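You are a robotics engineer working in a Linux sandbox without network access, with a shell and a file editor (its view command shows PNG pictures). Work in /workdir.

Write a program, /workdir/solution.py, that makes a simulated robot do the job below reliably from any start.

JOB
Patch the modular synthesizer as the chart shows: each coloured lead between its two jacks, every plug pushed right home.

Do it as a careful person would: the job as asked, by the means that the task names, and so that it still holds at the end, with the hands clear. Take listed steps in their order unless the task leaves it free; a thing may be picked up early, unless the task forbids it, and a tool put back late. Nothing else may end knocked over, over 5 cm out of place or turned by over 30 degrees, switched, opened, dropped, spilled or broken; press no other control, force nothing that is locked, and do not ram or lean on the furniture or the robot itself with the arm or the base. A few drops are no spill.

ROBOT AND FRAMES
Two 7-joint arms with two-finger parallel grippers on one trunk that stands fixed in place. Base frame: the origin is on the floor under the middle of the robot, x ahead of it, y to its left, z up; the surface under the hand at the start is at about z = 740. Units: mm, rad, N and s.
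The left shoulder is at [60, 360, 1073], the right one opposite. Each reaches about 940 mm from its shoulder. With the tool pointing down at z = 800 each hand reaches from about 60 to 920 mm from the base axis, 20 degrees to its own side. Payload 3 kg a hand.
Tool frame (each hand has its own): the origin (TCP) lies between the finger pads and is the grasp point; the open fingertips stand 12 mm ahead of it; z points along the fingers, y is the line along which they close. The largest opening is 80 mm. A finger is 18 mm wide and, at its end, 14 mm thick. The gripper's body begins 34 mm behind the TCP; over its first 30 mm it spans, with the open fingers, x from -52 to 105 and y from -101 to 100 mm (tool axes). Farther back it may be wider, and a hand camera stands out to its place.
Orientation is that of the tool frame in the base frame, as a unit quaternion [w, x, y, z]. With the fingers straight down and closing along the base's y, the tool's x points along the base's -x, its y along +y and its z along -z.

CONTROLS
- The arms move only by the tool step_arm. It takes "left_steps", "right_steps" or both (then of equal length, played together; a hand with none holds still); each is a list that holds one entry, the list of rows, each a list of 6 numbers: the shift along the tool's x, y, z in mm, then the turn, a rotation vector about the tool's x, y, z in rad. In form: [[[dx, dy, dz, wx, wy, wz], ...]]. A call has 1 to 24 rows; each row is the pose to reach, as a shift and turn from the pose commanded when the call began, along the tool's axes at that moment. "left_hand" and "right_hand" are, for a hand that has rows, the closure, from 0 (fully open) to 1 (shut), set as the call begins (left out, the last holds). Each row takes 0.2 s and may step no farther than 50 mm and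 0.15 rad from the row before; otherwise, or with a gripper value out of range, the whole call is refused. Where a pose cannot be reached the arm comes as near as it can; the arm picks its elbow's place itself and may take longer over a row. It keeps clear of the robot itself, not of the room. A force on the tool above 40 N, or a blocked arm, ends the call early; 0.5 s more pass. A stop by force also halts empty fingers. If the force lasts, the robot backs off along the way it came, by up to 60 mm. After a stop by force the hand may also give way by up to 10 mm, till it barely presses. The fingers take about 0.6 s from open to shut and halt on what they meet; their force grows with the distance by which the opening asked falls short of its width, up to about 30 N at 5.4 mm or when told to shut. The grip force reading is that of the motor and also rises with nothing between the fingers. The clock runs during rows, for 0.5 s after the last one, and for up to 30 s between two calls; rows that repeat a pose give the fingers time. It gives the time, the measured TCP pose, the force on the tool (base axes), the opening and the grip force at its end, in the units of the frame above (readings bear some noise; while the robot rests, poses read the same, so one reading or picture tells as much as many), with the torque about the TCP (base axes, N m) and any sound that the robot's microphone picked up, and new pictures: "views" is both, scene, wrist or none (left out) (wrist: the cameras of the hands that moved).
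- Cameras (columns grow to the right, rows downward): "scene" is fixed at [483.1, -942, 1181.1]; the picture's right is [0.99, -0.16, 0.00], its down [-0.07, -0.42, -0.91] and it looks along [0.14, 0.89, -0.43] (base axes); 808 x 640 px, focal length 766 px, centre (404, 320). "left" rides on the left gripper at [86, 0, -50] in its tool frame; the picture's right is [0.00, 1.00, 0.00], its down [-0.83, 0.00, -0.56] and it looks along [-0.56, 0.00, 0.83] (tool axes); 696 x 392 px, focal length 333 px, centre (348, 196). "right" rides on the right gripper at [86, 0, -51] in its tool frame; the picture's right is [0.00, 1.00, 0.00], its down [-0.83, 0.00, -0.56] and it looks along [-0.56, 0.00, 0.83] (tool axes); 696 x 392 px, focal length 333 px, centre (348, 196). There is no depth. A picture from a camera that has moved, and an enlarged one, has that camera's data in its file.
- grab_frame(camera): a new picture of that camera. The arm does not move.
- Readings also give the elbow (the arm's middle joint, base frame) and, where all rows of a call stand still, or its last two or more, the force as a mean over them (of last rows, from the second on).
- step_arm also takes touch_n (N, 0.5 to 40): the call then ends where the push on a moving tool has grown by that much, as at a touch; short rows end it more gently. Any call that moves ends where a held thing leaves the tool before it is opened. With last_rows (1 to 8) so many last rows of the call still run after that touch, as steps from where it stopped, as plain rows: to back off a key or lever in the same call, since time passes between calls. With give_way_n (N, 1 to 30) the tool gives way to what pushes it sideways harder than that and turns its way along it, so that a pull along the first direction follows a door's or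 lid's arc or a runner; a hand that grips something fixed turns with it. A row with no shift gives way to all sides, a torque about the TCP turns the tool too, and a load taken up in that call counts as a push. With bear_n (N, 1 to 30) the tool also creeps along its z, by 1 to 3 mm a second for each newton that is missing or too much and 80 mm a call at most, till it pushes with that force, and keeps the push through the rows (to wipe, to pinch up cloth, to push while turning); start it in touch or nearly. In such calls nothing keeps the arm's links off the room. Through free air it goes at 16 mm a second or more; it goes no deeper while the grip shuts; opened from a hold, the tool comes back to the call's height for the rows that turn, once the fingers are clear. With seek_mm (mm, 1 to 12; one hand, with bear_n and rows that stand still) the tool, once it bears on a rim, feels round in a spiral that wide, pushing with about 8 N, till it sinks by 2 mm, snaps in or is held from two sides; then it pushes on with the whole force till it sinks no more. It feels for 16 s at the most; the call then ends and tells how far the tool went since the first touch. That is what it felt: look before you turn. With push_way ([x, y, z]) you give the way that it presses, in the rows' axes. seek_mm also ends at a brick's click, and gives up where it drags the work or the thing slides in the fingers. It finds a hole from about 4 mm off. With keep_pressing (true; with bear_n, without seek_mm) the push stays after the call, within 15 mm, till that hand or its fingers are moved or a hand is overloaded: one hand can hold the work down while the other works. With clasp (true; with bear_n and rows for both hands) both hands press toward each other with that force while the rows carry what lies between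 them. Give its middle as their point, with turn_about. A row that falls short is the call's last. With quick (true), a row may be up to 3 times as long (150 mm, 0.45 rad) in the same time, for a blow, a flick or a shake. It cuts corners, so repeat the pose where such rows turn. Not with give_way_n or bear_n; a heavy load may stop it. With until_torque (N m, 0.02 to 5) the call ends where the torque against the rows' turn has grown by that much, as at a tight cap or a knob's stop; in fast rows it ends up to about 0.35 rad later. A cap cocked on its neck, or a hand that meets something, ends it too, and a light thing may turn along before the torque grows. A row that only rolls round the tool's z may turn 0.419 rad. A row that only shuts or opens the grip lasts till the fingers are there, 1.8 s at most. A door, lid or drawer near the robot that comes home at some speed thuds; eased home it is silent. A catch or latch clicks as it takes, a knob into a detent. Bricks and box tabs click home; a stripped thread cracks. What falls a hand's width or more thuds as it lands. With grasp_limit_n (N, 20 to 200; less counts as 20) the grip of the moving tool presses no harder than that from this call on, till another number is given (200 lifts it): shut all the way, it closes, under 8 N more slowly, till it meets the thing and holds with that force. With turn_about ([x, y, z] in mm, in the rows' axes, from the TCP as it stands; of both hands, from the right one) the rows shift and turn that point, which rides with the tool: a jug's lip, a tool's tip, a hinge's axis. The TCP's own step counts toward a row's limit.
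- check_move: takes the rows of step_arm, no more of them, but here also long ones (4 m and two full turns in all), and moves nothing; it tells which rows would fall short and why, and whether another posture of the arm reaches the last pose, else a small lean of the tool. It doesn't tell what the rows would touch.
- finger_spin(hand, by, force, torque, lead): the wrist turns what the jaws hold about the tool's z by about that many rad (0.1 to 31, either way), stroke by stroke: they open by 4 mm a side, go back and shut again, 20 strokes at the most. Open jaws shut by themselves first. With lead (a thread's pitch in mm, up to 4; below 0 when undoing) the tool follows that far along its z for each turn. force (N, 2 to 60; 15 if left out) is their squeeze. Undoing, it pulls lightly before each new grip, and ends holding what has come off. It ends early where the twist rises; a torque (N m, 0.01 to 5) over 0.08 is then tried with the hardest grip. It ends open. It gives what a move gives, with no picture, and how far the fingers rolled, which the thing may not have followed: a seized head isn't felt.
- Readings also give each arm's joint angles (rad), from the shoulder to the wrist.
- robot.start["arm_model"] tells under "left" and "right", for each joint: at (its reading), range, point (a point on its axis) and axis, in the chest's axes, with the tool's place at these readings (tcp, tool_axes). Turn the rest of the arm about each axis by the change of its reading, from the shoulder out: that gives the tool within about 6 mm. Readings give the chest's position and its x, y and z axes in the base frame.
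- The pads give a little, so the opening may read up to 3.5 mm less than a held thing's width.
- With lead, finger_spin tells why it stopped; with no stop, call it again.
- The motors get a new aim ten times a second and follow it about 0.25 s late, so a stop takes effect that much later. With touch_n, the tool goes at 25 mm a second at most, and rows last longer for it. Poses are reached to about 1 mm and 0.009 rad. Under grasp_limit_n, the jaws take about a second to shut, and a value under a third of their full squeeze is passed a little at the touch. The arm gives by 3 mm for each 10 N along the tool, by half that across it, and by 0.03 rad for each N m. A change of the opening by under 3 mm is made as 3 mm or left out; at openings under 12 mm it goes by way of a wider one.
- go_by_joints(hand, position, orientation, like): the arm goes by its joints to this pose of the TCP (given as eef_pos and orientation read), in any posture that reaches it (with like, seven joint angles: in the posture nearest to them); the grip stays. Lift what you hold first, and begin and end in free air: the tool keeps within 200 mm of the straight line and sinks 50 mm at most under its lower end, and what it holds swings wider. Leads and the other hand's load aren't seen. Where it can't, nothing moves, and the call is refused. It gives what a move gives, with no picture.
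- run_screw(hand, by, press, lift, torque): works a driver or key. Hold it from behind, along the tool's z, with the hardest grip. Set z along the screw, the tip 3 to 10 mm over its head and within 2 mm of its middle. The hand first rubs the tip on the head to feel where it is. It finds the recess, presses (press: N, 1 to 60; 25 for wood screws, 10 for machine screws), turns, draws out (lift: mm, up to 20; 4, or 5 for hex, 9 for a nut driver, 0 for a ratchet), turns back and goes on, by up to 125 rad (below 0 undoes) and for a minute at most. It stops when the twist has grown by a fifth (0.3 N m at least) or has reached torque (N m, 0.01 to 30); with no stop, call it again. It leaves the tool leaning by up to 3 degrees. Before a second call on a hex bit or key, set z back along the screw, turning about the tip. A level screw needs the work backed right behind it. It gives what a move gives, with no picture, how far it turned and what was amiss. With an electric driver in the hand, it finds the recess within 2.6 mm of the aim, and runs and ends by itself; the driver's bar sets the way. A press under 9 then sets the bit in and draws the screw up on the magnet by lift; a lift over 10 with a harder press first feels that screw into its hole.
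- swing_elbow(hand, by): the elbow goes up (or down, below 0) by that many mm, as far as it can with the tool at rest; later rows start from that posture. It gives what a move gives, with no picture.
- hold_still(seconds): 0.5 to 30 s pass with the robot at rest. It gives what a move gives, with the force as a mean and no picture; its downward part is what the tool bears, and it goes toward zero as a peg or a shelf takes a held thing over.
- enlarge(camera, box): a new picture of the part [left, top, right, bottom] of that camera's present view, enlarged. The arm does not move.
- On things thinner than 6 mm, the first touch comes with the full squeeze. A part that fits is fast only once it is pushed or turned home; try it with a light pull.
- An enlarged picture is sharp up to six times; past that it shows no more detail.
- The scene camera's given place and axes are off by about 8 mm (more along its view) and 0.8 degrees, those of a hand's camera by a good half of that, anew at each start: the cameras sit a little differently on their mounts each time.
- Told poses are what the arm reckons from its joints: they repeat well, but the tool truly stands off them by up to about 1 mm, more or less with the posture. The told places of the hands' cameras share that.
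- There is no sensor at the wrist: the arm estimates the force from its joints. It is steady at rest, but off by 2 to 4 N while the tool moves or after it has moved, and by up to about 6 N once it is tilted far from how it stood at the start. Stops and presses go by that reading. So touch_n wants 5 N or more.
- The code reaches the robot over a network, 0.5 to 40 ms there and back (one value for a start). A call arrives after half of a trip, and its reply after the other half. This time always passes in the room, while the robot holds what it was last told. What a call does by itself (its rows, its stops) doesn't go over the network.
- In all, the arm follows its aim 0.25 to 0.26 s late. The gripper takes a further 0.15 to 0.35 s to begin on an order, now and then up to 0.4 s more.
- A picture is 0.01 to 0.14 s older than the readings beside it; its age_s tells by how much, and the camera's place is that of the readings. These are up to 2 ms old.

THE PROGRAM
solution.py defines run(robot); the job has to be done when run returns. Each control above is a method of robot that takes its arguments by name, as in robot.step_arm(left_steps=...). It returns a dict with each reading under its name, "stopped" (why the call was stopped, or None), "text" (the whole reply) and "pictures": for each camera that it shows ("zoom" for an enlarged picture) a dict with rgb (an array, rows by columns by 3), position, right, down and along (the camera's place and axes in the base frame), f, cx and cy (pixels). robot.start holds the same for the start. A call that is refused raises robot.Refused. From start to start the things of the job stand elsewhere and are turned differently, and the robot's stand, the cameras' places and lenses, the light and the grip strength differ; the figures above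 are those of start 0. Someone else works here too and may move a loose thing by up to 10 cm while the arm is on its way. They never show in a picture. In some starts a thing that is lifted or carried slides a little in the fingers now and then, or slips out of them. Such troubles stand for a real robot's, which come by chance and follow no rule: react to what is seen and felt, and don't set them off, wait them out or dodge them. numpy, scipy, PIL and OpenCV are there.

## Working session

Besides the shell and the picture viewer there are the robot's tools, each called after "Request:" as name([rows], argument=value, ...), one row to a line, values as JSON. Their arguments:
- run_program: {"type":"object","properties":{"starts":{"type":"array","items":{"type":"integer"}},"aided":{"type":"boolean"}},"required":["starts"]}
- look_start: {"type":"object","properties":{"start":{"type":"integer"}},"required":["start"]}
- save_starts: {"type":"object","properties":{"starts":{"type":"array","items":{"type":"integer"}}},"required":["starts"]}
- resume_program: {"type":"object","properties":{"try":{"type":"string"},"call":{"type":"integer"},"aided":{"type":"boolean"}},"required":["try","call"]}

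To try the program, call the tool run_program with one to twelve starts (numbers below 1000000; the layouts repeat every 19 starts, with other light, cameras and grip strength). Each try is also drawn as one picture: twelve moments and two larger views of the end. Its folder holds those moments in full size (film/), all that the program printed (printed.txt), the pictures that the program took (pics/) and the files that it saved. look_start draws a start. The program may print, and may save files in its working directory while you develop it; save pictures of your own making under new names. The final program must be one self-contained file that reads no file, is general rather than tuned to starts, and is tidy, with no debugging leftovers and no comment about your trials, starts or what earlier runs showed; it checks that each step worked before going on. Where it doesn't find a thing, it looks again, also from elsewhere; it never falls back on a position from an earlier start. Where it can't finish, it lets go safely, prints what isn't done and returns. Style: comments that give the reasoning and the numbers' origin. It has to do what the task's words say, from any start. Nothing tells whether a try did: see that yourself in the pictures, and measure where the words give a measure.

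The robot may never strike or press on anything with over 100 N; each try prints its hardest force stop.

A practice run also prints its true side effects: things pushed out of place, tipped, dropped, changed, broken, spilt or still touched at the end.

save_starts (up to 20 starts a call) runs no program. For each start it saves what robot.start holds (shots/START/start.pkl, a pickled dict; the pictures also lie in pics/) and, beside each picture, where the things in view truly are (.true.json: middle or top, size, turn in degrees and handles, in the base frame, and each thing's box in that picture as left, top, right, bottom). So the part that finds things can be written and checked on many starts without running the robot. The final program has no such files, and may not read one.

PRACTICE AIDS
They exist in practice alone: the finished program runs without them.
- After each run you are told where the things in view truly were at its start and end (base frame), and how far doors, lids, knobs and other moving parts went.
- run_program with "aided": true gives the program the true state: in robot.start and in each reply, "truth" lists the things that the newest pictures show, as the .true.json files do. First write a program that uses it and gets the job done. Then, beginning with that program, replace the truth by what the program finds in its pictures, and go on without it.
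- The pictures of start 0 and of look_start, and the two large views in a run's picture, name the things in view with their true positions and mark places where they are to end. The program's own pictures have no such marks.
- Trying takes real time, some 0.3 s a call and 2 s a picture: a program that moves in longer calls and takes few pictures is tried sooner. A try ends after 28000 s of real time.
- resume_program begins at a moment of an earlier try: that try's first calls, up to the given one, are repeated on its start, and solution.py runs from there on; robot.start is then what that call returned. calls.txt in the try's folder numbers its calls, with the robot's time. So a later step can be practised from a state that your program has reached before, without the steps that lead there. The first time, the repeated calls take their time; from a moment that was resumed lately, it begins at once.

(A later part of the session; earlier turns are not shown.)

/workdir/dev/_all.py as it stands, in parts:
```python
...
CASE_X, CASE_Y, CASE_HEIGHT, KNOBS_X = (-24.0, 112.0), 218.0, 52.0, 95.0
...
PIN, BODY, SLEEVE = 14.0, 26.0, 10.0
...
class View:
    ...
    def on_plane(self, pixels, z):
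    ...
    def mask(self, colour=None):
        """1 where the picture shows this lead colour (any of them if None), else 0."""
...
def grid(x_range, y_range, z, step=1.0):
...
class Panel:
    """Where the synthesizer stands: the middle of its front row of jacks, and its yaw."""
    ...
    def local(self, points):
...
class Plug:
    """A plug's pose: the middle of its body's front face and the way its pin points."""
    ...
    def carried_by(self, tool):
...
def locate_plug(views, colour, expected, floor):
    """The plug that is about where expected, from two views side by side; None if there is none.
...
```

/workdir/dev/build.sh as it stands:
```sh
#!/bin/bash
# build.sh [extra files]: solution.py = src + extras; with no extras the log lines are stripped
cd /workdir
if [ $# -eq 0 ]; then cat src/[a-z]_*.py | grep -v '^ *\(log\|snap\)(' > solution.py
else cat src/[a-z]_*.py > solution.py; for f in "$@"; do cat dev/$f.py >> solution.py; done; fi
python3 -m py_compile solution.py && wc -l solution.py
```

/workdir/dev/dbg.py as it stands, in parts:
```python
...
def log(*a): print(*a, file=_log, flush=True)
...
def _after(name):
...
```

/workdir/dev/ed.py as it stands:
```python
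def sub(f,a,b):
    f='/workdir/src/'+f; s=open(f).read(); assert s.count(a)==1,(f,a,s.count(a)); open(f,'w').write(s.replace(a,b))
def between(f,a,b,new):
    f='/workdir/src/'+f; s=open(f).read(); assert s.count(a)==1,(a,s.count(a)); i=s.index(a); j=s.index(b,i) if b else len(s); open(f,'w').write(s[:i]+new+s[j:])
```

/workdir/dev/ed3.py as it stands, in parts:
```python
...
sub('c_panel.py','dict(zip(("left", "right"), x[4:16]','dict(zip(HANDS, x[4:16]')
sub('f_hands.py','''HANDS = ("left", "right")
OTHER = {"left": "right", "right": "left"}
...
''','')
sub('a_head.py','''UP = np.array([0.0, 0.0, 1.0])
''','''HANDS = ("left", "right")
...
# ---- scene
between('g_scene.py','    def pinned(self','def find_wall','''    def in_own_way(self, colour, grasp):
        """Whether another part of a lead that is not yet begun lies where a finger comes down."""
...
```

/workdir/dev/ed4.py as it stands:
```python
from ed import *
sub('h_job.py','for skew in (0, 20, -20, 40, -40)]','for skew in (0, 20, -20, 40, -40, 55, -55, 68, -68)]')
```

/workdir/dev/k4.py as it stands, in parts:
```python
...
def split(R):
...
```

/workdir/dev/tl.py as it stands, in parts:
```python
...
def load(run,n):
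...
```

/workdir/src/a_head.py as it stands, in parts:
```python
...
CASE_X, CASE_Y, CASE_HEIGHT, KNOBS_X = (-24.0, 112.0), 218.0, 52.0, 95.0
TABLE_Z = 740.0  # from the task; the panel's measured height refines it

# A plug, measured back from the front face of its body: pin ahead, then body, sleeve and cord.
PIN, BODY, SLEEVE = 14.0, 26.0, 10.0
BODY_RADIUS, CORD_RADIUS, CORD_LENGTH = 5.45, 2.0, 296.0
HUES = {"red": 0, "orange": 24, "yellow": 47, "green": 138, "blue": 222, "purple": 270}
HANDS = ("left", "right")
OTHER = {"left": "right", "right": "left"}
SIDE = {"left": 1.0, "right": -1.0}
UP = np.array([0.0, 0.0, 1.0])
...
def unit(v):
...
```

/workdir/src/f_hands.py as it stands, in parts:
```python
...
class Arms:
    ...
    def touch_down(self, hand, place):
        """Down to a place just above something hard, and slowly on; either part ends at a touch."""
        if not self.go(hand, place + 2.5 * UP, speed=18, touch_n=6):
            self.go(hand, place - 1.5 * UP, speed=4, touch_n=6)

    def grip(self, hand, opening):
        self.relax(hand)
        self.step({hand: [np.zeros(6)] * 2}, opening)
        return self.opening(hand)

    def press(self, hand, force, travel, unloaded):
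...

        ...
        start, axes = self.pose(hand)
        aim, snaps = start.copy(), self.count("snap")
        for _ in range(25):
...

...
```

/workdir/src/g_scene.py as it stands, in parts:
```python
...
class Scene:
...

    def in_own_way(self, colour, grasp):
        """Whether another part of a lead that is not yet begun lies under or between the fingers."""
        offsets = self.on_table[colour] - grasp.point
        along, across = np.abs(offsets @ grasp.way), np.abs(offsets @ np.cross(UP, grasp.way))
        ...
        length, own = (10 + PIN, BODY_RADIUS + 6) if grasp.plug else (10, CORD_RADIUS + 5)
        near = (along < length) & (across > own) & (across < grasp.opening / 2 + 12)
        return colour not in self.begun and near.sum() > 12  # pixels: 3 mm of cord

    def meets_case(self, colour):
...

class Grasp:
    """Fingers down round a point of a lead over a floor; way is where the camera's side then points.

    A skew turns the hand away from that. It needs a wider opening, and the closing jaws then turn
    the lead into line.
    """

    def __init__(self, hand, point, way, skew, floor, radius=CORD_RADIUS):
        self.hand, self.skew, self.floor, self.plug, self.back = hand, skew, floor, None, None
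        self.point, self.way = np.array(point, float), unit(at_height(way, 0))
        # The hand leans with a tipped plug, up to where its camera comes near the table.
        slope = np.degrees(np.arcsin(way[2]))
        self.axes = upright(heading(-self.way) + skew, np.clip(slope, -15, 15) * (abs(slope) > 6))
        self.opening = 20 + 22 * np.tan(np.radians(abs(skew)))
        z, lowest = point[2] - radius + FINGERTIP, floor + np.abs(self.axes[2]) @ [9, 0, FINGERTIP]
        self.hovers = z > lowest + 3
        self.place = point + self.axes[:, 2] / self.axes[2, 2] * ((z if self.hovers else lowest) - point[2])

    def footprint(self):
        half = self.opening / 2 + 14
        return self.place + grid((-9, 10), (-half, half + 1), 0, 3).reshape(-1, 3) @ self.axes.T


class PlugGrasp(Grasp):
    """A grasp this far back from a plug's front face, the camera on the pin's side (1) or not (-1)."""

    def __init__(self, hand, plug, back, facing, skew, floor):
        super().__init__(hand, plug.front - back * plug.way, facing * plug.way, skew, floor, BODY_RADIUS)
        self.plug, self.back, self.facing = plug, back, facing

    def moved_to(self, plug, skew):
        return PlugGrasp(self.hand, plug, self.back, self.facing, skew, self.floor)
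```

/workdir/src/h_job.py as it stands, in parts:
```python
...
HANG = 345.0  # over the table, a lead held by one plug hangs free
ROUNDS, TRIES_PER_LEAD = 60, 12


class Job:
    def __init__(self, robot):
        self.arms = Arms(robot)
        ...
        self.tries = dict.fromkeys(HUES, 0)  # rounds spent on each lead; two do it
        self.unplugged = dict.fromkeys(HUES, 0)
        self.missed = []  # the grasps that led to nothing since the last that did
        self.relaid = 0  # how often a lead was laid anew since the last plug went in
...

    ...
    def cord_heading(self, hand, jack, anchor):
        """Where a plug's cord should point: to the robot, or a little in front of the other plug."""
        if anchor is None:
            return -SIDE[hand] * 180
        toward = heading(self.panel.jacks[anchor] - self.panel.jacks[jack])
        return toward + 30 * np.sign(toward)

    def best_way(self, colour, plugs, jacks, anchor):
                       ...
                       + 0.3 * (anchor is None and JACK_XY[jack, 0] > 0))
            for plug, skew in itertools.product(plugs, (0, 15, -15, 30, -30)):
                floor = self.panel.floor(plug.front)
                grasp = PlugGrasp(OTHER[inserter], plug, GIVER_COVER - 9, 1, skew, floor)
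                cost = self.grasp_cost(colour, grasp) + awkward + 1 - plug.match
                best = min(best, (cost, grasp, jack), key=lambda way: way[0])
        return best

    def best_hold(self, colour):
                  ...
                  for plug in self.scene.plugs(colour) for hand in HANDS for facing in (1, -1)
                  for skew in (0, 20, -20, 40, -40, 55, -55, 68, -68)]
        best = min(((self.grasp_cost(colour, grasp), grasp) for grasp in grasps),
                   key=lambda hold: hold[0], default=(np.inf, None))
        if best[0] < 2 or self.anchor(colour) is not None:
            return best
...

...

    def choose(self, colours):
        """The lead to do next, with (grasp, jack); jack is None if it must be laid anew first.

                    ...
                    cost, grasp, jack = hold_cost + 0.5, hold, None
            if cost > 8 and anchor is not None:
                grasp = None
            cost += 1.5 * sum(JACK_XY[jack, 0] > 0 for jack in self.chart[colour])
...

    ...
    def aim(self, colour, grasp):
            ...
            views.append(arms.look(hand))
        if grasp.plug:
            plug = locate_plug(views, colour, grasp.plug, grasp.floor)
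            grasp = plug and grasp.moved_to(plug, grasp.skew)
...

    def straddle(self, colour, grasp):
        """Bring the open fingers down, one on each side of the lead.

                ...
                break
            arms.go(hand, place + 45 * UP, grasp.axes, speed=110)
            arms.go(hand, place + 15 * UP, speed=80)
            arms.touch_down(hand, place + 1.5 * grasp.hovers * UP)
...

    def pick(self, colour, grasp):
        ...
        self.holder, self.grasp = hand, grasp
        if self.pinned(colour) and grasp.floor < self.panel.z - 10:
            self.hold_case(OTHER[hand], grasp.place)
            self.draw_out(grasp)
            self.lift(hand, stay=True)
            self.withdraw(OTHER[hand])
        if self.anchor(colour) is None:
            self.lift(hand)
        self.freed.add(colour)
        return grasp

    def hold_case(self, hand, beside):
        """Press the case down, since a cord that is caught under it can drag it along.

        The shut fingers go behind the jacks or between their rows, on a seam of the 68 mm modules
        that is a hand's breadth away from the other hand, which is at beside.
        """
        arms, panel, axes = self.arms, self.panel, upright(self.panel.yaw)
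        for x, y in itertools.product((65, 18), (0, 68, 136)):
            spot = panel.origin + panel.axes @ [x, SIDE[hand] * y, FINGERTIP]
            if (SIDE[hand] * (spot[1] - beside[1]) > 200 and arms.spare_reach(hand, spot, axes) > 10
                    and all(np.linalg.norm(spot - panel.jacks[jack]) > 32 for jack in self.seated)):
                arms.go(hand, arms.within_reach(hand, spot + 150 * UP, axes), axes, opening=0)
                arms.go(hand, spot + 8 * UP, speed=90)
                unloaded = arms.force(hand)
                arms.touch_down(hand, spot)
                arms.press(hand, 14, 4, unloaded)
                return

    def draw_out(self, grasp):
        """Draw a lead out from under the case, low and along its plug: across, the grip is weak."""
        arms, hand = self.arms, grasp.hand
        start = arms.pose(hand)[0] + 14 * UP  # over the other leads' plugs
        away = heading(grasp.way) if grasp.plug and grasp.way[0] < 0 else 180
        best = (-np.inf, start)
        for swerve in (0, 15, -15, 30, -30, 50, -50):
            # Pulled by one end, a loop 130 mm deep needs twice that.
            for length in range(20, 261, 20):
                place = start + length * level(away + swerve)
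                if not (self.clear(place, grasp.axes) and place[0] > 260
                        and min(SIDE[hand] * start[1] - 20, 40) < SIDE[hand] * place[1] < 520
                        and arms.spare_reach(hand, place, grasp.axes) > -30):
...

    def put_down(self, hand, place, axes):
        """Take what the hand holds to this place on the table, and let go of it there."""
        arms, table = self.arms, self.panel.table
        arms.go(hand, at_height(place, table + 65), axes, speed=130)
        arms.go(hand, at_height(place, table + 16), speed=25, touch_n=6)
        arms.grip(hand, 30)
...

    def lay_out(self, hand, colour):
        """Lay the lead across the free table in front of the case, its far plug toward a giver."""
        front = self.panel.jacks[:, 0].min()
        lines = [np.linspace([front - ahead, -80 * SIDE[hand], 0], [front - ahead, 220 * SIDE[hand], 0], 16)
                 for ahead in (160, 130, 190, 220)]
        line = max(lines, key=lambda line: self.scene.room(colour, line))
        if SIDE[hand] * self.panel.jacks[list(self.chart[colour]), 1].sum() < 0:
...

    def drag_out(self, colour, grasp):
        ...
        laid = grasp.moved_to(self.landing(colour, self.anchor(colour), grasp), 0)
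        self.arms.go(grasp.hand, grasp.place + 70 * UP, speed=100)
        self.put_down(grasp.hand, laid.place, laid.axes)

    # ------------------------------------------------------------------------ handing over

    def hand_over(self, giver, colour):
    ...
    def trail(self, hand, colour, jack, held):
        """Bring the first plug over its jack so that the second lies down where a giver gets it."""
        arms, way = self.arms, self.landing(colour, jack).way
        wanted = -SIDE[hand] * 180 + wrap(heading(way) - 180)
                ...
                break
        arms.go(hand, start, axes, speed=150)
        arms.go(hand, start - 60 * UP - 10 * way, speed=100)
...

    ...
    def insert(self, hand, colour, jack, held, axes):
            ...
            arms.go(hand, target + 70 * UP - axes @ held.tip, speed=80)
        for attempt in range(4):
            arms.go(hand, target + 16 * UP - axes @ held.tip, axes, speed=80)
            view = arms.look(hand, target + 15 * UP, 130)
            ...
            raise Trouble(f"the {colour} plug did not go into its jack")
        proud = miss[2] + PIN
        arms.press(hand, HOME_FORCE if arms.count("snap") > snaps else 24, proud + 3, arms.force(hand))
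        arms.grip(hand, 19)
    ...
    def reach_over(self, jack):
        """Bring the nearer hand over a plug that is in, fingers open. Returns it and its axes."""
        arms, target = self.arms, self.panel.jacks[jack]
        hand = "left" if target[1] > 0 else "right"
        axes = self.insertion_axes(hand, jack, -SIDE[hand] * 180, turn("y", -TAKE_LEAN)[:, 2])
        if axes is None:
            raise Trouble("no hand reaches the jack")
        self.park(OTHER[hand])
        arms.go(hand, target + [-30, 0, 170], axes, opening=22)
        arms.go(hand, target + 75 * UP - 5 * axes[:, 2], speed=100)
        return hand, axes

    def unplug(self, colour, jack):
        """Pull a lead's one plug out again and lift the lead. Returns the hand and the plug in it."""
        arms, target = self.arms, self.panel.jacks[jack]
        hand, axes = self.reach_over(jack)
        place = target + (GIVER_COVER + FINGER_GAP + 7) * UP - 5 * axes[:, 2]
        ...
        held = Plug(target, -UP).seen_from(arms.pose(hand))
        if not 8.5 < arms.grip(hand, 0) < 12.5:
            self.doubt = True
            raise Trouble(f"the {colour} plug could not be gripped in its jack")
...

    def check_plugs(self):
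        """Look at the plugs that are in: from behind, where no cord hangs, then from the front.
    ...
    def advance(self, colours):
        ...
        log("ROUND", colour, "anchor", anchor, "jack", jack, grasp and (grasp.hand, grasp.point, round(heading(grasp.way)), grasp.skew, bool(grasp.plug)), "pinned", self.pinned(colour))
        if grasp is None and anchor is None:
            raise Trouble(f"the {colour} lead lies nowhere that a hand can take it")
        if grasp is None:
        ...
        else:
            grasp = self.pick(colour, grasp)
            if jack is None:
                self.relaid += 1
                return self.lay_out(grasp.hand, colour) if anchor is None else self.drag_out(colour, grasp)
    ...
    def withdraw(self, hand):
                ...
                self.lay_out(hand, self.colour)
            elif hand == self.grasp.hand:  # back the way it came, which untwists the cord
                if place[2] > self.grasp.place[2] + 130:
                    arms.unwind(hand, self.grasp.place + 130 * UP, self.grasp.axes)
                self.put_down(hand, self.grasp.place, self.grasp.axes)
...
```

```bash
cd /workdir; cp -r src dev/src_020; cd dev; cat > ed5.py <<'E'
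from ed import *
# ---- arms
sub('f_hands.py','''        if not self.go(hand, place + 2.5 * UP, speed=18, touch_n=6):
            self.go(hand, place - 1.5 * UP, speed=4, touch_n=6)

    def grip(self, hand, opening):
        self.relax(hand)
        self.step({hand: [np.zeros(6)] * 2}, opening)
        return self.opening(hand)
''','''        if not (self.go(hand, place + 2.5 * UP, speed=18, touch_n=6)
                or self.go(hand, place - 1.5 * UP, speed=4, touch_n=6)):
            self.strain[hand] = min(place[2] - 1.5 - self.pose(hand)[0][2], 0) * UP

    def grip(self, hand, opening):
        self.relax(hand)
        for _ in range(3):
            with contextlib.suppress(Trouble):  # a jolt as the pads meet something halts them
                self.step({hand: [np.zeros(6)] * 2}, opening)
                break
        return self.opening(hand)
''')
sub('f_hands.py','aim, snaps = start.copy(), self.count("snap")','aim, snaps = start + self.strain.get(hand, 0), self.count("snap")')
# ---- scene
sub('g_scene.py','''    def in_own_way(self, colour, grasp):
        """Whether another part of a lead that is not yet begun lies under or between the fingers."""
''','''    def in_own_way(self, colour, grasp):
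        """How surely (0 to 1) another part of the same lead lies under or between the fingers."""
''')
sub('g_scene.py','''        near = (along < length) & (across > own) & (across < grasp.opening / 2 + 12)
        return colour not in self.begun and near.sum() > 12  # pixels: 3 mm of cord
''','''        beside = np.sort(across[(along < length) & (across > own)])
        if colour in self.begun or len(beside) <= 12:  # pixels: 3 mm of cord
            return 0.0
        return np.clip((grasp.opening / 2 + 15 - beside[12]) / 4, 0, 1)

    def curl(self, colour, plug):
        """1 if the lead's other plug lies to the left of this one's pin, -1 to the right, else 0."""
        return sum(np.sign(np.cross(plug.way, other.middle - plug.middle)[2])
                   for other in self.plugs(colour) if other is not plug)
''')
between('g_scene.py','class Grasp:','',"""class Grasp:
    \"\"\"Fingers down round a point of a lead over a floor; the camera's side then points along way.

    A skew turns the hand away from that. It needs a wider opening, and the closing jaws then turn
    the lead into line.
    \"\"\"

    def __init__(self, hand, point, way, skew, floor, radius):
        self.hand, self.skew, self.floor, self.plug, self.back = hand, skew, floor, None, None
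        self.point, self.way = np.array(point, float), unit(at_height(way, 0))
        # The hand leans with a tipped plug, up to where its camera comes near the table.
        slope = np.degrees(np.arcsin(way[2]))
        self.axes = upright(heading(-self.way) + skew, np.clip(slope, -15, 15) * (abs(slope) > 6))
        self.opening = 2 * radius + 9.5 + 22 * np.tan(np.radians(abs(skew)))
        z, lowest = point[2] - radius + FINGERTIP, floor + np.abs(self.axes[2]) @ [9, 0, FINGERTIP]
        self.hovers = z > lowest + 3
        z = z if self.hovers else lowest
        self.place = point + self.axes[:, 2] / self.axes[2, 2] * (z - point[2])

    def footprint(self):
        half = self.opening / 2 + 14
        return self.place + grid((-9, 10), (-half, half + 1), 0, 3).reshape(-1, 3) @ self.axes.T


class PlugGrasp(Grasp):
    \"\"\"A grasp so far back from a plug's front; facing is 1 with the camera on the pin's side.\"\"\"

    def __init__(self, hand, plug, back, facing, skew, floor):
        point = plug.front - back * plug.way
        super().__init__(hand, point, facing * plug.way, skew, floor, BODY_RADIUS)
        self.plug, self.back, self.facing = plug, back, facing

    def moved_to(self, plug, skew):
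        return PlugGrasp(self.hand, plug, self.back, self.facing, skew, self.floor)


class CordGrasp(Grasp):
    \"\"\"A grasp round the cord; end is the nearest plug, if one was seen.\"\"\"

    def __init__(self, hand, point, way, skew, floor, end):
        super().__init__(hand, point, way, skew, floor, CORD_RADIUS)
        self.end = end

    def moved_to(self, plug, skew):
        # Up to 120 mm from the plug, this leaves the rest of the cord slack and the hand off the case.
        back = min(np.linalg.norm(self.end.front - self.point), 70)
        point = at_height(plug.front - back * plug.way, self.point[2])
        facing = np.copysign(1, (self.end.middle - self.point) @ self.way)
        return CordGrasp(self.hand, point, facing * plug.way, skew, self.floor, plug)
""")
# ---- job
J='h_job.py'
sub(J,'''        self.unplugged = dict.fromkeys(HUES, 0)
''','''        self.curl = dict.fromkeys(HUES, 0)  # to which side each lead was bent when it was taken up
        self.unplugged = dict.fromkeys(HUES, 0)
        self.tight = set()  # the jacks whose plugs would not come out again
''')
sub(J,'''                cost = self.grasp_cost(colour, grasp) + awkward + 1 - plug.match
''','''                cost = self.grasp_cost(colour, grasp) + awkward + 1 - plug.match
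                if anchor is None:
                    cost += abs(stray(inserter, self.scene.curl(colour, plug))) / 40
''')
sub(J,'''class Job:
''','''def stray(inserter, curl):
    """By how many degrees a lead's second plug comes to lie off the line along which it is trailed.

    The cord keeps about half of the bend in which it lay, and handing it over twists it a little.
    """
    return 12 * SIDE[inserter] - 20 * curl


class Job:
''')
between(J,'        if best[0] < 2 or self.anchor(colour) is not None:','    def choose(','''        plugs, anchored = self.scene.plugs(colour), self.anchor(colour) is not None
        if best[0] < 2 or (anchored and not plugs):
            return best
        for points in [self.scene.on_table[colour]] + [self.scene.on_panel[colour]] * (not anchored):
            for point in points[::len(points) // 60 + 1]:
                stretch, floor = cord_near(points, point), self.panel.floor(point)
                end = min(plugs, key=lambda plug: np.linalg.norm(plug.middle - point), default=None)
                to_end = np.linalg.norm(end.middle - point) if end else 70
                if not stretch or to_end < 30 or (anchored and to_end > 107):
                    continue
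                # Held by its middle, a lead would come down with its plugs side by side.
                awkward = 2 + abs(to_end - 70) / 50 + 2 * (floor > self.panel.table)
                for hand, sign, skew in itertools.product(HANDS, (1, -1), HOLD_SKEWS):
                    grasp = CordGrasp(hand, stretch[0], sign * stretch[1], skew, floor, end)
                    if abs(skew) / 20 + awkward < best[0]:
                        best = min(best, (self.grasp_cost(colour, grasp) + awkward, grasp),
                                   key=lambda hold: hold[0])
        return best

    def landing(self, colour, anchor, hold=None):
        """The best place for a lead's loose plug while its other plug is in the jack anchor.

        There a giver can get it and, if given, the grasp hold can lay it down.
        """
        other, = set(self.chart[colour]) - {anchor}
        best = (np.inf, None)
        for angle in np.arange(-40, 41, 10) + 180 + self.panel.yaw:
            # The cord goes 50 mm up from the plug and 130 down, which leaves this much to lie flat.
            front = self.panel.jacks[anchor] + (215 if hold else 195) * level(angle)
            way = level(angle if hold else angle - 23 * self.curl[colour])
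            plug = Plug(at_height(front, self.panel.table + BODY_RADIUS), way)
            line = plug.front - np.arange(-40, 61, 10)[:, None] * way
            cost = (min(self.best_way(colour, [plug], [other], anchor)[0], 9) + self.whim(colour)
                    + abs(angle - 180 - self.panel.yaw) / 25 - self.scene.room(colour, line) / 10)
            if hold:
                cost += min(self.grasp_cost(colour, hold.moved_to(plug, 0)), 20)
            best = min(best, (cost, plug), key=lambda landing: landing[0])
        return best[1]

''')
sub(J,'''                  for skew in (0, 20, -20, 40, -40, 55, -55, 68, -68)]''','''                  for skew in HOLD_SKEWS]''')
sub(J,'''            for plug, skew in itertools.product(plugs, (0, 15, -15, 30, -30)):''','''            for plug, skew in itertools.product(plugs, GIVER_SKEWS):''')
sub(J,'''ROUNDS, TRIES_PER_LEAD = 60, 12
''','''GIVER_SKEWS = (0, 15, -15, 30, -30)  # with more, the plug would end up too far along the pads
HOLD_SKEWS = (0, 20, -20, 40, -40, 55, -55, 68, -68)  # the last takes nearly the full opening
ROUNDS, TRIES_PER_LEAD = 70, 14
''')
sub(J,'''            if cost > 8 and anchor is not None:
''','''            if cost > 8 and anchor is not None and anchor not in self.tight:
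''')
between(J,'        if grasp.plug:\n            plug = locate_plug','    def straddle(','''        # Seen from nearer by, the lead may call for a little more or less skew.
        skews = [grasp.skew] + [skew for skew in (GIVER_SKEWS if grasp.giving else HOLD_SKEWS)
                                if 0 < abs(skew - grasp.skew) <= 20]
        if grasp.plug:
            plug = locate_plug(views, colour, grasp.plug, grasp.floor)
            options = [grasp.moved_to(plug, skew) for skew in skews if plug]
            log("    aimed", plug and (plug.front, plug.way * 57, round(plug.match, 2), grasp.hovers))
        else:
            points = [view.on_plane(np.argwhere(view.mask(colour))[:, ::-1], grasp.point[2])
                      for view in views]
            stretch = cord_near(np.vstack(points), grasp.point)
            options = [CordGrasp(hand, stretch[0], grasp.way, skew, grasp.floor, grasp.end)
                       for skew in skews if stretch]
        if not options:
            raise Trouble(f"the {colour} lead is not where it was")
        for option in options:
            if self.clear(option.place, option.axes, 3) and arms.spare_reach(hand, option.place, option.axes) > -15:
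                return option
        raise Trouble(f"the {colour} lead is too close to the case")

''')
sub('g_scene.py','''        self.hand, self.skew, self.floor, self.plug, self.back = hand, skew, floor, None, None
''','''        self.hand, self.skew, self.floor = hand, skew, floor
        self.plug, self.back, self.giving = None, None, False
''')
sub('g_scene.py','''        self.plug, self.back, self.facing = plug, back, facing
''','''        self.plug, self.back, self.facing = plug, back, facing
        self.giving = back < BODY / 4  # the rest of the body is left for the other hand
''')
sub(J,'''            arms.go(hand, place + 45 * UP, grasp.axes, speed=110)
''','''            arms.go(hand, place + 45 * UP, grasp.axes, speed=110, opening=grasp.opening)
''')
between(J,'        if self.pinned(colour) and grasp.floor','    def put_down(','''        if self.pinned(colour) and grasp.floor < self.panel.z - 10:
            self.draw_out(colour, grasp)
        self.freed.add(colour)
        if self.anchor(colour) is None:
            self.lift(hand)
        return grasp

    def holding_spot(self, hand, beside):
        """Where a hand can press the case down, a hand's breadth from the other, which is at beside.

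        That is behind the jacks or between their rows, on a seam of the 68 mm modules.
        """
        panel = self.panel
        for x, y in itertools.product((65, 18), (0, 68, 136)):
            spot = panel.origin + panel.axes @ [x, SIDE[hand] * y, FINGERTIP]
            if (SIDE[hand] * (spot[1] - beside[1]) > 200
                    and self.arms.spare_reach(hand, spot, upright(panel.yaw)) > 10
                    and all(np.linalg.norm(spot - panel.jacks[jack]) > 34 for jack in self.seated)):
                return spot
        return None

    def hold_case(self, hand, spot):
        """Press the case down with 14 N, which is nearly three times what a cord drags it with."""
        arms, axes = self.arms, upright(self.panel.yaw)
        if np.linalg.norm(arms.pose(hand)[0] - spot) > 30:
            arms.go(hand, arms.within_reach(hand, spot + 150 * UP, axes), axes, opening=14)
        for _ in range(3):
            arms.go(hand, spot + 12 * UP, speed=90)
            unloaded = arms.force(hand)
            arms.touch_down(hand, spot)
            arms.press(hand, 14, 6, unloaded)
            if arms.force(hand)[2] > unloaded[2] + 9:
                return
        raise Trouble("the case could not be held down")

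    def way_out(self, grasp):
        """Where to pull a lead to from under the case: low and along its plug, as across it slips."""
        hand, start = grasp.hand, grasp.place + 14 * UP  # over the other leads' plugs
        away = heading(grasp.way) if grasp.plug and grasp.way[0] < 0 else 180
        best = (-np.inf, start)
        for swerve in (0, 15, -15, 30, -30, 50, -50):
            # Pulled by one end, a loop 130 mm deep needs twice that.
            for length in range(20, 261, 20):
                place = start + length * level(away + swerve)
                if not (self.clear(place, grasp.axes) and place[0] > 260
                        and min(SIDE[hand] * start[1] - 20, 40) < SIDE[hand] * place[1] < 520
                        and self.arms.spare_reach(hand, place, grasp.axes) > -30):
                    break
                best = max(best, (length - abs(swerve), place), key=lambda pull: pull[0])
        return best[1]

    def draw_out(self, colour, grasp):
        """Draw a lead out from under the case and up. The case rolls on it unless it is held."""
        arms, hand, helper = self.arms, grasp.hand, OTHER[grasp.hand]
        unloaded, spot, held = arms.force(hand), self.holding_spot(helper, grasp.place), False
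        out = self.way_out(grasp)
        goals = [(grasp.place + 14 * UP, 60), (out, 90), (self.above(hand, out), 150)]
        for _ in range(7):
            if spot is not None and not held:
                self.hold_case(helper, spot)
            # The case rocks on the cord, and such a jolt ends both the pull and the hold.
            held = not arms.go(hand, goals[0][0], speed=goals[0][1], pressing=True)
            goals = goals[held:]
            if not goals:
                break
        if goals or arms.force(hand)[2] < unloaded[2] - 7:
            raise Trouble(f"the {colour} lead is caught under the case")
        self.withdraw(helper)

    def above(self, hand, place):
        """Where a lead that is taken up at this place hangs free."""
        y = SIDE[hand] * np.clip(SIDE[hand] * place[1], -80, 450)
        return self.arms.within_reach(hand, (max(place[0], 420), y, self.panel.table + HANG))

    def lift(self, hand):
        """Lift a lead till it hangs free, and bring it in front of the case."""
        place = self.above(hand, self.arms.pose(hand)[0])
        front = np.clip(self.panel.jacks[:, 0].min() - 100, TABLE_FRONT, place[0])
        for goal in (place, (front, *place[1:])):
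            if np.linalg.norm(self.arms.pose(hand)[0] - goal) > 10:
                self.arms.go(hand, goal, speed=150)

''')
sub('a_head.py','''TABLE_Z = 740.0  # from the task; the panel's measured height refines it
''','''TABLE_Z = 740.0  # from the task; the panel's measured height refines it
TABLE_FRONT = 345.0  # the table begins at this x at the latest
''')
sub(J,'''        front = self.panel.jacks[:, 0].min()
        lines = [np.linspace([front - ahead, -80 * SIDE[hand], 0], [front - ahead, 220 * SIDE[hand], 0], 16)
                 for ahead in (160, 130, 190, 220)]
''','''        xs = np.maximum(self.panel.jacks[:, 0].min() - [160, 130, 190, 220], TABLE_FRONT + 70)
        lines = [np.linspace([x, -80 * SIDE[hand], 0], [x, 220 * SIDE[hand], 0], 16) for x in xs]
''')
sub(J,'''        self.arms.go(grasp.hand, grasp.place + 70 * UP, speed=100)
        self.put_down(grasp.hand, laid.place, laid.axes)''','''        self.arms.go(grasp.hand, grasp.place + 55 * UP, speed=100)
        self.put_down(grasp.hand, laid.place, laid.axes)''')
between(J,'        arms, way = self.arms, self.landing(colour, jack).way','        arms.go(hand, start, axes, speed=150)','''        arms, target = self.arms, self.panel.jacks[jack]
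        aim = wrap(heading(self.landing(colour, jack).front - target) - 180)
        aim = np.clip(aim - stray(hand, self.curl[colour]), -50, 50)
        twist = -SIDE[hand] * 180 + aim + 15 * (self.whim(colour) - self.whim(colour))
        way, axes = level(180 + aim), self.insertion_axes(hand, jack, twist, held.way)
        if axes is None:
            raise Trouble(f"the {hand} hand can't reach the {colour} jack")
        # Set down farther out than the cord reaches, the second plug is dragged the last bit.
        for ahead in range(290, 190, -10):
            start = at_height(target + ahead * way, self.panel.table + HANG)
            if (start[0] > TABLE_FRONT and start[1] < arms.wall - 170
                    and SIDE[hand] * start[1] > -170 and arms.spare_reach(hand, start, axes) > 0):
                break
''')
between(J,'        for attempt in range(4):\n','        proud = miss[2] + PIN','''        for attempt in range(3):
            arms.go(hand, target + 16 * UP - axes @ held.tip, axes, speed=80)
            view = arms.look(hand, target + 15 * UP, 130)
            held, target = self.see_held(view, colour, held), self.see_jack(view, jack)
            now = arms.pose(hand)[1]
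            arms.go(hand, target + 3 * UP - now @ held.tip, speed=40)
            arms.call("step_arm", **{hand + "_steps": [[[0.0] * 6] * 4]}, bear_n=12,
                      seek_mm=4 + attempt, push_way=(-UP @ now).tolist())
            view = arms.look(hand, target + 10 * UP, 80)
            held = self.see_held(view, colour, held)
            miss = held.carried_by(view.tool).tip - target
            log("    insert", colour, jack, "snap", arms.count("snap") > snaps, "proud", round(miss[2] + PIN, 2), "off", miss, "match", round(held.match, 2))
            if arms.count("snap") > snaps or (-PIN - 4 < miss[2] < -2.5 and np.hypot(*miss[:2]) < 4):
                break
            # A pin that seems to be down in the bare panel has swung aside in the fingers.
            if attempt == 2 or miss[2] < -2.5:
                arms.go(hand, arms.pose(hand)[0] + 70 * UP, speed=80)
                raise Trouble(f"the {colour} plug did not go into its jack")
''')
sub(J,'proud = miss[2] + PIN\n        arms.press','proud = np.clip(miss[2] + PIN, 0, PIN)\n        arms.press')
between(J,'        if not 8.5 < arms.grip(hand, 0) < 12.5:\n            self.doubt = True','    def check_plugs','''        self.doubt = True  # till it is known whether the plug is in or out
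        if not 8.5 < arms.grip(hand, 0) < 12.5:
            raise Trouble(f"the {colour} plug could not be gripped in its jack")
        # With more than this, the pads slide off the plug and the case begins to lift.
        if arms.go(hand, place + 30 * UP, speed=15, touch_n=16) or arms.opening(hand) < 8.5:
            self.tight.add(jack)
            raise Trouble(f"the {colour} plug sits too tight to be pulled out")
        self.holder, self.doubt = hand, False
        self.seated.discard(jack)
        self.lift(hand)
        return hand, held

''')
sub(J,'''        if grasp is None and anchor is None:
''','''        if grasp is None and (anchor is None or anchor in self.tight):
''')
sub(J,'''            grasp = self.pick(colour, grasp)
            if jack is None:
''','''            if anchor is None and jack is not None:
                self.curl[colour] = self.scene.curl(colour, grasp.plug)
            grasp = self.pick(colour, grasp)
            if jack is None:
''')
sub(J,'''            if anchor is None:
                self.lift(hand)
                self.lay_out(hand, self.colour)
''','''            if anchor is None and self.colour in self.freed:
                self.lift(hand)
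                self.lay_out(hand, self.colour)
''')
sub(J,'''            elif hand == self.grasp.hand:  # back the way it came, which untwists the cord
                if place[2] > self.grasp.place[2] + 130:
''','''            elif anchor is None:  # still caught under the case, which any pull would drag along
                self.put_down(hand, place, axes)
            elif hand == self.grasp.hand:  # back the way it came, which untwists the cord
                if place[2] > self.grasp.place[2] + 130:
''')
E
python3 ed5.py && cd .. && dev/build.sh dbg x2 && cd dev && python3 rp.py 020_start21 2 8 19 20 22 23 && python3 rp.py 020_start29 9 12 && python3 rp.py 020_start4 1 3 14 && python3 rp.py 020_start19 3 4 11 && python3 rp.py 020_start33 12 14 && python3 rp.py 020_start25 15
```

```text
1851 solution.py
start21 2 green jNone l [582.  -6.] h-105 sk-68 back13.0 cost3.4 | old green anchor 1 jack None left 582 -6 745 -105 -68 True pinne 0.8s
start21 8 purple jNone r [ 576. -143.] h-115 sk-55 back13.0 cost2.8 | old purple anchor 8 jack None right 575 -143 746 -115 -55 True p 1.1s
start21 19 orange jNone r [591. -85.] h164 sk20 backNone cost1.0 | old orange anchor 7 jack None None pinned False 1.2s
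start21 20 orange jNone r [589. -81.] h160 sk20 backNone cost1.0 | old orange anchor 7 jack None None pinned False 1.1s
start21 22 orange jNone l [593.  70.] h167 sk0 backNone cost0.0 | old orange anchor 7 jack None None pinned False 1.0s
start21 23 orange jNone l [604.  48.] h156 sk20 back13.0 cost1.0 | old orange anchor 7 jack None left 603 47 746 156 20 True pinned 1.1s
start29 9 orange jNone - | old orange anchor 7 jack None None pinned False 0.9s
start29 12 yellow jNone - | old yellow anchor 2 jack None None pinned False 0.8s
start4 1 purple j11 l [455. 173.] h146 sk0 back-0.5 cost0.0 | old purple anchor None jack 11 left 455. 173 746. 147 0 True pin 3.1s
start4 3 blue j15 l [606. 421.] h159 sk0 back-0.5 cost0.1 | old blue anchor None jack 15 left 606 421. 745 159 0 True pinned 2.1s
start4 14 yellow jNone - | old yellow anchor 2 jack None None pinned False 1.0s
start19 3 purple jNone l [508.  -9.] h-120 sk-40 backNone cost2.0 | old purple anchor 11 jack None None pinned False 1.0s
start19 4 purple jNone l [526.   3.] h168 sk20 backNone cost1.0 | old purple anchor 11 jack None None pinned False 0.9s
start19 11 red jNone - | old red anchor 5 jack None None pinned False 1.0s
start33 12 orange jNone r [ 493. -333.] h-114 sk0 backNone cost0.0 | old orange anchor None jack None right 493 -296 742. -98 0 False 1.4s
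start33 14 orange jNone r [ 527. -222.] h-3 sk0 back13.0 cost0.0 | old orange anchor None jack None right 527 -221 745 -4 0 True pi 1.2s
start25 15 orange jNone - | old orange anchor 7 jack None None pinned False 1.0s
```

```bash
cd /workdir/dev; cat > ed6.py <<'E'
from ed import *
J='h_job.py'
sub(J,'''        arms.go(hand, at_height(place, table + 65), axes, speed=130)
''','''        arms.go(hand, at_height(place, min(arms.pose(hand)[0][2], table + 65)), axes, speed=130)
''')
between(J,'        for _ in range(7):\n            if spot is not None','        if goals or arms.force','''        for _ in range(7):
            if spot is not None and jolted:
                self.hold_case(helper, spot)
            # The case rocks on the cord, and a jolt ends both the pull and the hold.
            jolted = arms.go(hand, goals[0][0], speed=goals[0][1], pressing=True)
            goals = goals if jolted else goals[1:]
            if not goals:
                break
''')
sub(J,'unloaded, spot, held = arms.force(hand), self.holding_spot(helper, grasp.place), False','unloaded, spot, jolted = arms.force(hand), self.holding_spot(helper, grasp.place), True')
sub(J,'''    # ------------------------------------------------------------------------ handing over
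''','''    def along_case(self, colour):
        """The sleeve of a loose plug that lies close in front of the case, in the panel's axes."""
        for plug in self.scene.plugs(colour):
            x, y, z = self.panel.local(plug.front - (BODY + SLEEVE / 2) * plug.way)
            if z < 0 and -80 < x - CASE_X[0] < 0 and abs(y) < CASE_Y + 40:
                return x, y
        return None

    def rake(self, x, y):
        """Sweep a plug away from the case with shut fingers, where open ones have no room."""
        arms, panel = self.arms, self.panel
        # Leaning back, the gripper's body stays off the case and its camera off the table.
        axes = upright(panel.yaw, -15)
        place = panel.origin + panel.axes @ [min(x + 16, CASE_X[0] - 24), y, 0]
        place = at_height(place, panel.table + FINGERTIP + 2)
        hand = "left" if place[1] > 0 else "right"
        self.park(OTHER[hand])
        arms.go(hand, place + [-20, 0, 170], axes, opening=0)
        arms.go(hand, place + 70 * UP, speed=90)
        arms.touch_down(hand, place)
        # If they have come down on the plug, the first stretch rolls it out from under them.
        for length in (25, 60):
            arms.go(hand, arms.pose(hand)[0] - length * panel.axes[:, 0], speed=25, touch_n=9)
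            arms.go(hand, at_height(arms.pose(hand)[0], place[2] + 1), speed=10, touch_n=6)
        self.rise(hand, panel.z + 195)

    # ------------------------------------------------------------------------ handing over
''')
sub(J,'''        if grasp is None and (anchor is None or anchor in self.tight):
''','''        if grasp is None and self.along_case(colour) and (self.relaid < 3 or anchor in self.tight):
            self.relaid += 1
            return self.rake(*self.along_case(colour))
        if grasp is None and (anchor is None or anchor in self.tight):
''')
E
python3 ed6.py; cd ..; cat > dev/x6.py <<'E'
# resume: load a saved state and go on with the job
def _run(robot):
    st = pickle.load(open(STATE, "rb"))
    start0 = pickle.load(open(START, "rb"))
    class Wrap:
        def __init__(s): s.start = start0; s.Refused = robot.Refused
        def __getattr__(s, n): return getattr(robot, n)
    job = Job(Wrap()); job.arms.state.update({k: v for k, v in robot.start.items()})
    job.arms.call("hold_still", seconds=0.5)
    job.panel = Panel(*st["panel"]); job.plan = st["plan"]; job.chart = st["chart"]; job.seated = st["seated"]; job.tries = st["tries"]
    job.freed = st["freed"]; job.arms.wall = st["wall"]; job.arms.mount = st["mount"]; job.arms.gain = st["gain"]
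    if job.seated: job.scene = True
    job.patch()
E
cat dev/x4.py dev/x5.py | head -40; grep -n "== round 12\|== round 9 " runs/020_start29/log.txt; grep -n "== round 14" runs/020_start4/log.txt; grep -c refused runs/020_start4/log.txt; ls -la runs/020_start4/state0024.pkl runs/020_start11/state0024.pkl
```

```text
import numpy as np
from scipy.spatial.transform import Rotation
np.set_printoptions(precision=1, suppress=True, linewidth=200)
def run(robot):
    h='left'; s=robot.start
    def rep(tag,r):
        print(tag,np.array(r[h+'_eef_pos']),np.array(r[h+'_wrist_force']),np.array(r[h+'_ft_torque'])*100,r[h+'_opening'],[l for l in r['text'].splitlines() if l.startswith('heard')],(r.get('stopped') or '')[:60])
    w,x,y,z=s[h+'_orientation']; R=Rotation.from_quat([x,y,z,w]).as_matrix()
    rep('start',s)
    F0=np.array(s[h+'_wrist_force']); F=F0
    for k in range(14):
        d=np.array([0,0,-1.5]); d[:2]=(F-F0)[:2]*0.25
        r=robot.step_arm(**{h+'_steps':[[list(d@R)+[0,0,0]]*3]}); rep(np.round(d,1),r); F=np.array(r[h+'_wrist_force'])
        if 'snap' in r['text'] or r['stopped']: break


def run(robot):
    np.set_printoptions(precision=2, suppress=True, linewidth=200)
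    arms = Arms.__new__(Arms)
    arms.robot, arms.state, arms.heard, arms.wall, arms.strain = robot, dict(robot.start), [], 542, {}
    import pickle
    arms.chain = {hand: Chain(pickle.load(open("/workdir/shots/5/start.pkl", "rb")), hand) for hand in HANDS} if "arm_model" not in robot.start else {hand: Chain(robot.start, hand) for hand in HANDS}
    arms.shoulder = {hand: arms.chain[hand].points[0] for hand in HANDS}
    giver = "right"; ch = arms.chain[giver]
    point = np.array([543.1, -105.1, 936.1])
    for dy in (0, 0, 15, -15):
        outward = SIDE[giver] * unit(np.cross(UP, [543, -100, 0]))
        sine, cosine = np.sin(np.radians(OFFER_TILT)), np.cos(np.radians(OFFER_TILT))
        way, normal = outward * sine - UP * cosine, outward * cosine + UP * sine
        offer = np.stack([way, np.cross(way, normal), -normal], 1)
        q1 = ch.elbow_up(point, offer); qs = np.array(arms.state[giver + "_joint angles"])
        print(qs, q1, [np.round(ch.tool(qs + s * (q1 - qs))[0]).tolist() for s in (0, .25, .5, .75, 1)])
        x, y, z, w = Rotation.from_matrix(offer).as_quat()
        try:
            arms.call("go_by_joints", hand=giver, position=list(point + [0, dy, 0]), orientation=[w, x, y, z], like=list(q1)); print("ok", dy); break
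        except robot.Refused as e:
            print("REFUSED", e)
    else:
        mid = (qs + q1) / 2
        for q, (pp, aa) in ((mid, ch.tool(mid)), (q1, (point, offer))):
483:== round 9 after call 423, real 1640 s, cpu 74 s, seated [1, 5, 6, 7, 10, 12, 15]
656:== round 12 after call 569, real 2218 s, cpu 94 s, seated [1, 2, 5, 6, 7, 10, 12, 13, 15]
791:== round 14 after call 678, real 2505 s, cpu 118 s, seated [1, 2, 5, 6, 7, 8, 10, 11, 12, 13, 15]
1
-rw-r--r-- 1 agent agent 60042 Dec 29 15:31 runs/020_start11/state0024.pklls: cannot access 'runs/020_start4/state0024.pkl': No such file or directory
```

```bash
cd /workdir; for a in 29:423 4:678 21:784 19:109; do s=${a%:*}; c=${a#*:}; n=$(sed "/after call $c,/q" runs/020_start$s/log.txt | grep -c "NOTE refused"); echo $s $c refused $n; grep -E "^ *($((c-n))|$((c-n+1))) " runs/020_start$s/calls.txt; done
cat > dev/x7.py <<'E'
MAX_ROUNDS = 4
for _n in ("insert", "rake", "drag_out"): _after(_n)
_CASES = {29: 423, 4: 678, 21: 784, 19: 109}
_run0 = _run
def _run(robot):
    global STATE, START
    for s, c in _CASES.items():
        t = [float(l.split()[1]) for l in open(f"/workdir/runs/020_start{s}/calls.txt") if l.split()[0].isdigit() and c - 4 <= int(l.split()[0]) <= c]
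        if min(abs(x - robot.start["time_s"]) for x in t) < 0.25:
            STATE, START = f"/workdir/runs/020_start{s}/state{c:04d}.pkl", f"/workdir/shots/{s % 19}/start.pkl"
    print(STATE)
    _run0(robot)
E
cat > dev/x6.py <<'E'
def _run(robot):
    st = pickle.load(open(STATE, "rb"))
    start0 = pickle.load(open(START, "rb"))
    class Wrap:
        def __init__(s): s.start = start0; s.Refused = robot.Refused
        def __getattr__(s, n): return getattr(robot, n)
    job = Job(Wrap())
    job.arms.call("hold_still", seconds=0.5)
    for h in HANDS: job.arms.lens[h] = job.arms.look(h)
    job.panel = Panel(*st["panel"]); job.plan = st["plan"]; job.chart = st["chart"]; job.seated = st["seated"]; job.tries = st["tries"]
    job.freed = st["freed"]; job.arms.wall = st["wall"]; job.arms.mount = st["mount"]; job.arms.gain = st["gain"]
    if job.seated: job.scene = True
    job.patch()
E
dev/build.sh dbg x6 x7
```

```text
29 423 refused 0
423 744.5 s grab_frame
424 748.0 s step_arm
4 678 refused 1
677 1150.2 s enlarge
678 1154.1 s step_arm
21 784 refused 2
782 1441.4 s grab_frame
783 1444.9 s step_arm
19 109 refused 0
109 182.2 s grab_frame
110 185.8 s step_arm
1903 solution.py
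```

Request:
resume_program(try="020_start29", call=423)

```text
start 29: the program ran to its end; ended at 860 s after 62 calls; force stops 0; side effects: none; picture: runs/021_start29/film.png
truly, at the start (base frame, mm): blue patch lead middle [749.0, 421.0, 743.0]; blue plug middle [662.0, 471.0, 746.0], turned 71.0 degrees; blue plug middle [649.0, 436.0, 746.0], turned 71.0 degrees; yellow patch lead middle [613.0, 263.0, 743.0]; yellow plug middle [513.0, 254.0, 746.0], turned 106.0 degrees; yellow plug middle [524.0, 218.0, 746.0], turned 106.0 degrees; purple patch lead middle [825.0, 283.0, 743.0]; purple plug middle [725.0, 284.0, 746.0], turned 100.0 degrees; purple plug middle [731.0, 247.0, 746.0], turned 100.0 degrees; green patch lead middle [639.0, -207.0, 743.0]; green plug middle [541.0, -229.0, 746.0], turned 113.0 degrees; green plug middle [556.0, -263.0, 746.0], turned 113.0 degrees; orange patch lead middle [867.0, -380.0, 743.0]; orange plug middle [779.0, -334.0, 746.0], turned 73.0 degrees; orange plug middle [768.0, -370.0, 746.0], turned 73.0 degrees; red patch lead middle [770.0, -418.0, 743.0]
truly, at the end (base frame, mm): blue patch lead middle [707.0, -135.0, 811.0]; blue plug middle [728.0, -120.0, 803.0], turned -26.0 degrees; blue plug middle [723.0, -188.0, 803.0], turned -120.0 degrees; yellow patch lead middle [613.0, 263.0, 743.0]; yellow plug middle [513.0, 254.0, 746.0], turned 106.0 degrees; yellow plug middle [524.0, 218.0, 746.0], turned 106.0 degrees; purple patch lead middle [825.0, 283.0, 743.0]; purple plug middle [725.0, 284.0, 746.0], turned 100.0 degrees; purple plug middle [731.0, 247.0, 746.0], turned 100.0 degrees; green patch lead middle [697.0, 98.0, 816.0]; green plug middle [740.0, 49.0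, 803.0], turned 110.0 degrees; green plug middle [747.0, 151.0, 803.0], turned -59.0 degrees; orange patch lead middle [709.0, -14.0, 780.0]; orange plug middle [698.0, -141.0, 746.0], turned 178.0 degrees; orange plug middle [774.0, 13.0, 803.0], turned -85.0 degrees; red patch lead middle [722.0, 2.0, 815.0]
/workdir/runs/020_start29/state0423.pkl
Trying anew, as the orange lead is not where it was.
seated 7
```

Request:
resume_program(try="020_start19", call=109)

```text
start 19: the program ran to its end; ended at 517 s after 185 calls; force stops 1, the hardest at 40 N; side effects: none; picture: runs/022_start19/film.png
truly, at the start (base frame, mm): blue patch lead middle [555.0, 276.0, 743.0]; blue plug middle [475.0, 323.0, 746.0], turned 56.0 degrees; blue plug middle [453.0, 292.0, 746.0], turned 56.0 degrees; yellow patch lead middle [615.0, 226.0, 743.0]; yellow plug middle [517.0, 248.0, 746.0], turned 88.0 degrees; yellow plug middle [516.0, 210.0, 746.0], turned 88.0 degrees; purple patch lead middle [606.0, 121.0, 743.0]; purple plug middle [515.0, 163.0, 746.0], turned 76.0 degrees; purple plug middle [506.0, 126.0, 746.0], turned 76.0 degrees; green patch lead middle [605.0, -245.0, 743.0]; green plug middle [536.0, -174.0, 746.0], turned 81.0 degrees; green plug middle [530.0, -212.0, 746.0], turned 81.0 degrees; orange patch lead middle [600.0, -383.0, 743.0]; orange plug middle [510.0, -340.0, 746.0], turned 75.0 degrees; orange plug middle [500.0, -376.0, 746.0], turned 75.0 degrees; red patch lead middle [693.0, -442.0, 743.0]
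truly, at the end (base frame, mm): blue patch lead middle [555.0, 276.0, 743.0]; blue plug middle [475.0, 323.0, 746.0], turned 56.0 degrees; blue plug middle [453.0, 292.0, 746.0], turned 56.0 degrees; yellow patch lead middle [615.0, 226.0, 742.0]; yellow plug middle [517.0, 248.0, 746.0], turned 88.0 degrees; yellow plug middle [517.0, 211.0, 747.0], turned 86.0 degrees; purple patch lead middle [594.0, -43.0, 847.0]; purple plug middle [601.0, -22.0, 804.0], turned -71.0 degrees; purple plug middle [605.0, -90.0, 804.0], turned -97.0 degrees; green patch lead middle [561.0, 104.0, 817.0]; green plug middle [597.0, 46.0, 804.0], turned 174.0 degrees; green plug middle [591.0, 148.0, 805.0], turned -109.0 degrees; orange patch lead middle [600.0, -383.0, 743.0]; orange plug middle [510.0, -340.0, 746.0], turned 75.0 degrees; orange plug middle [500.0, -376.0, 746.0], turned 75.0 degrees; red patch lead middle [693.0, -442.0, 743.0]
/workdir/runs/020_start19/state0109.pkl
seated 4
```

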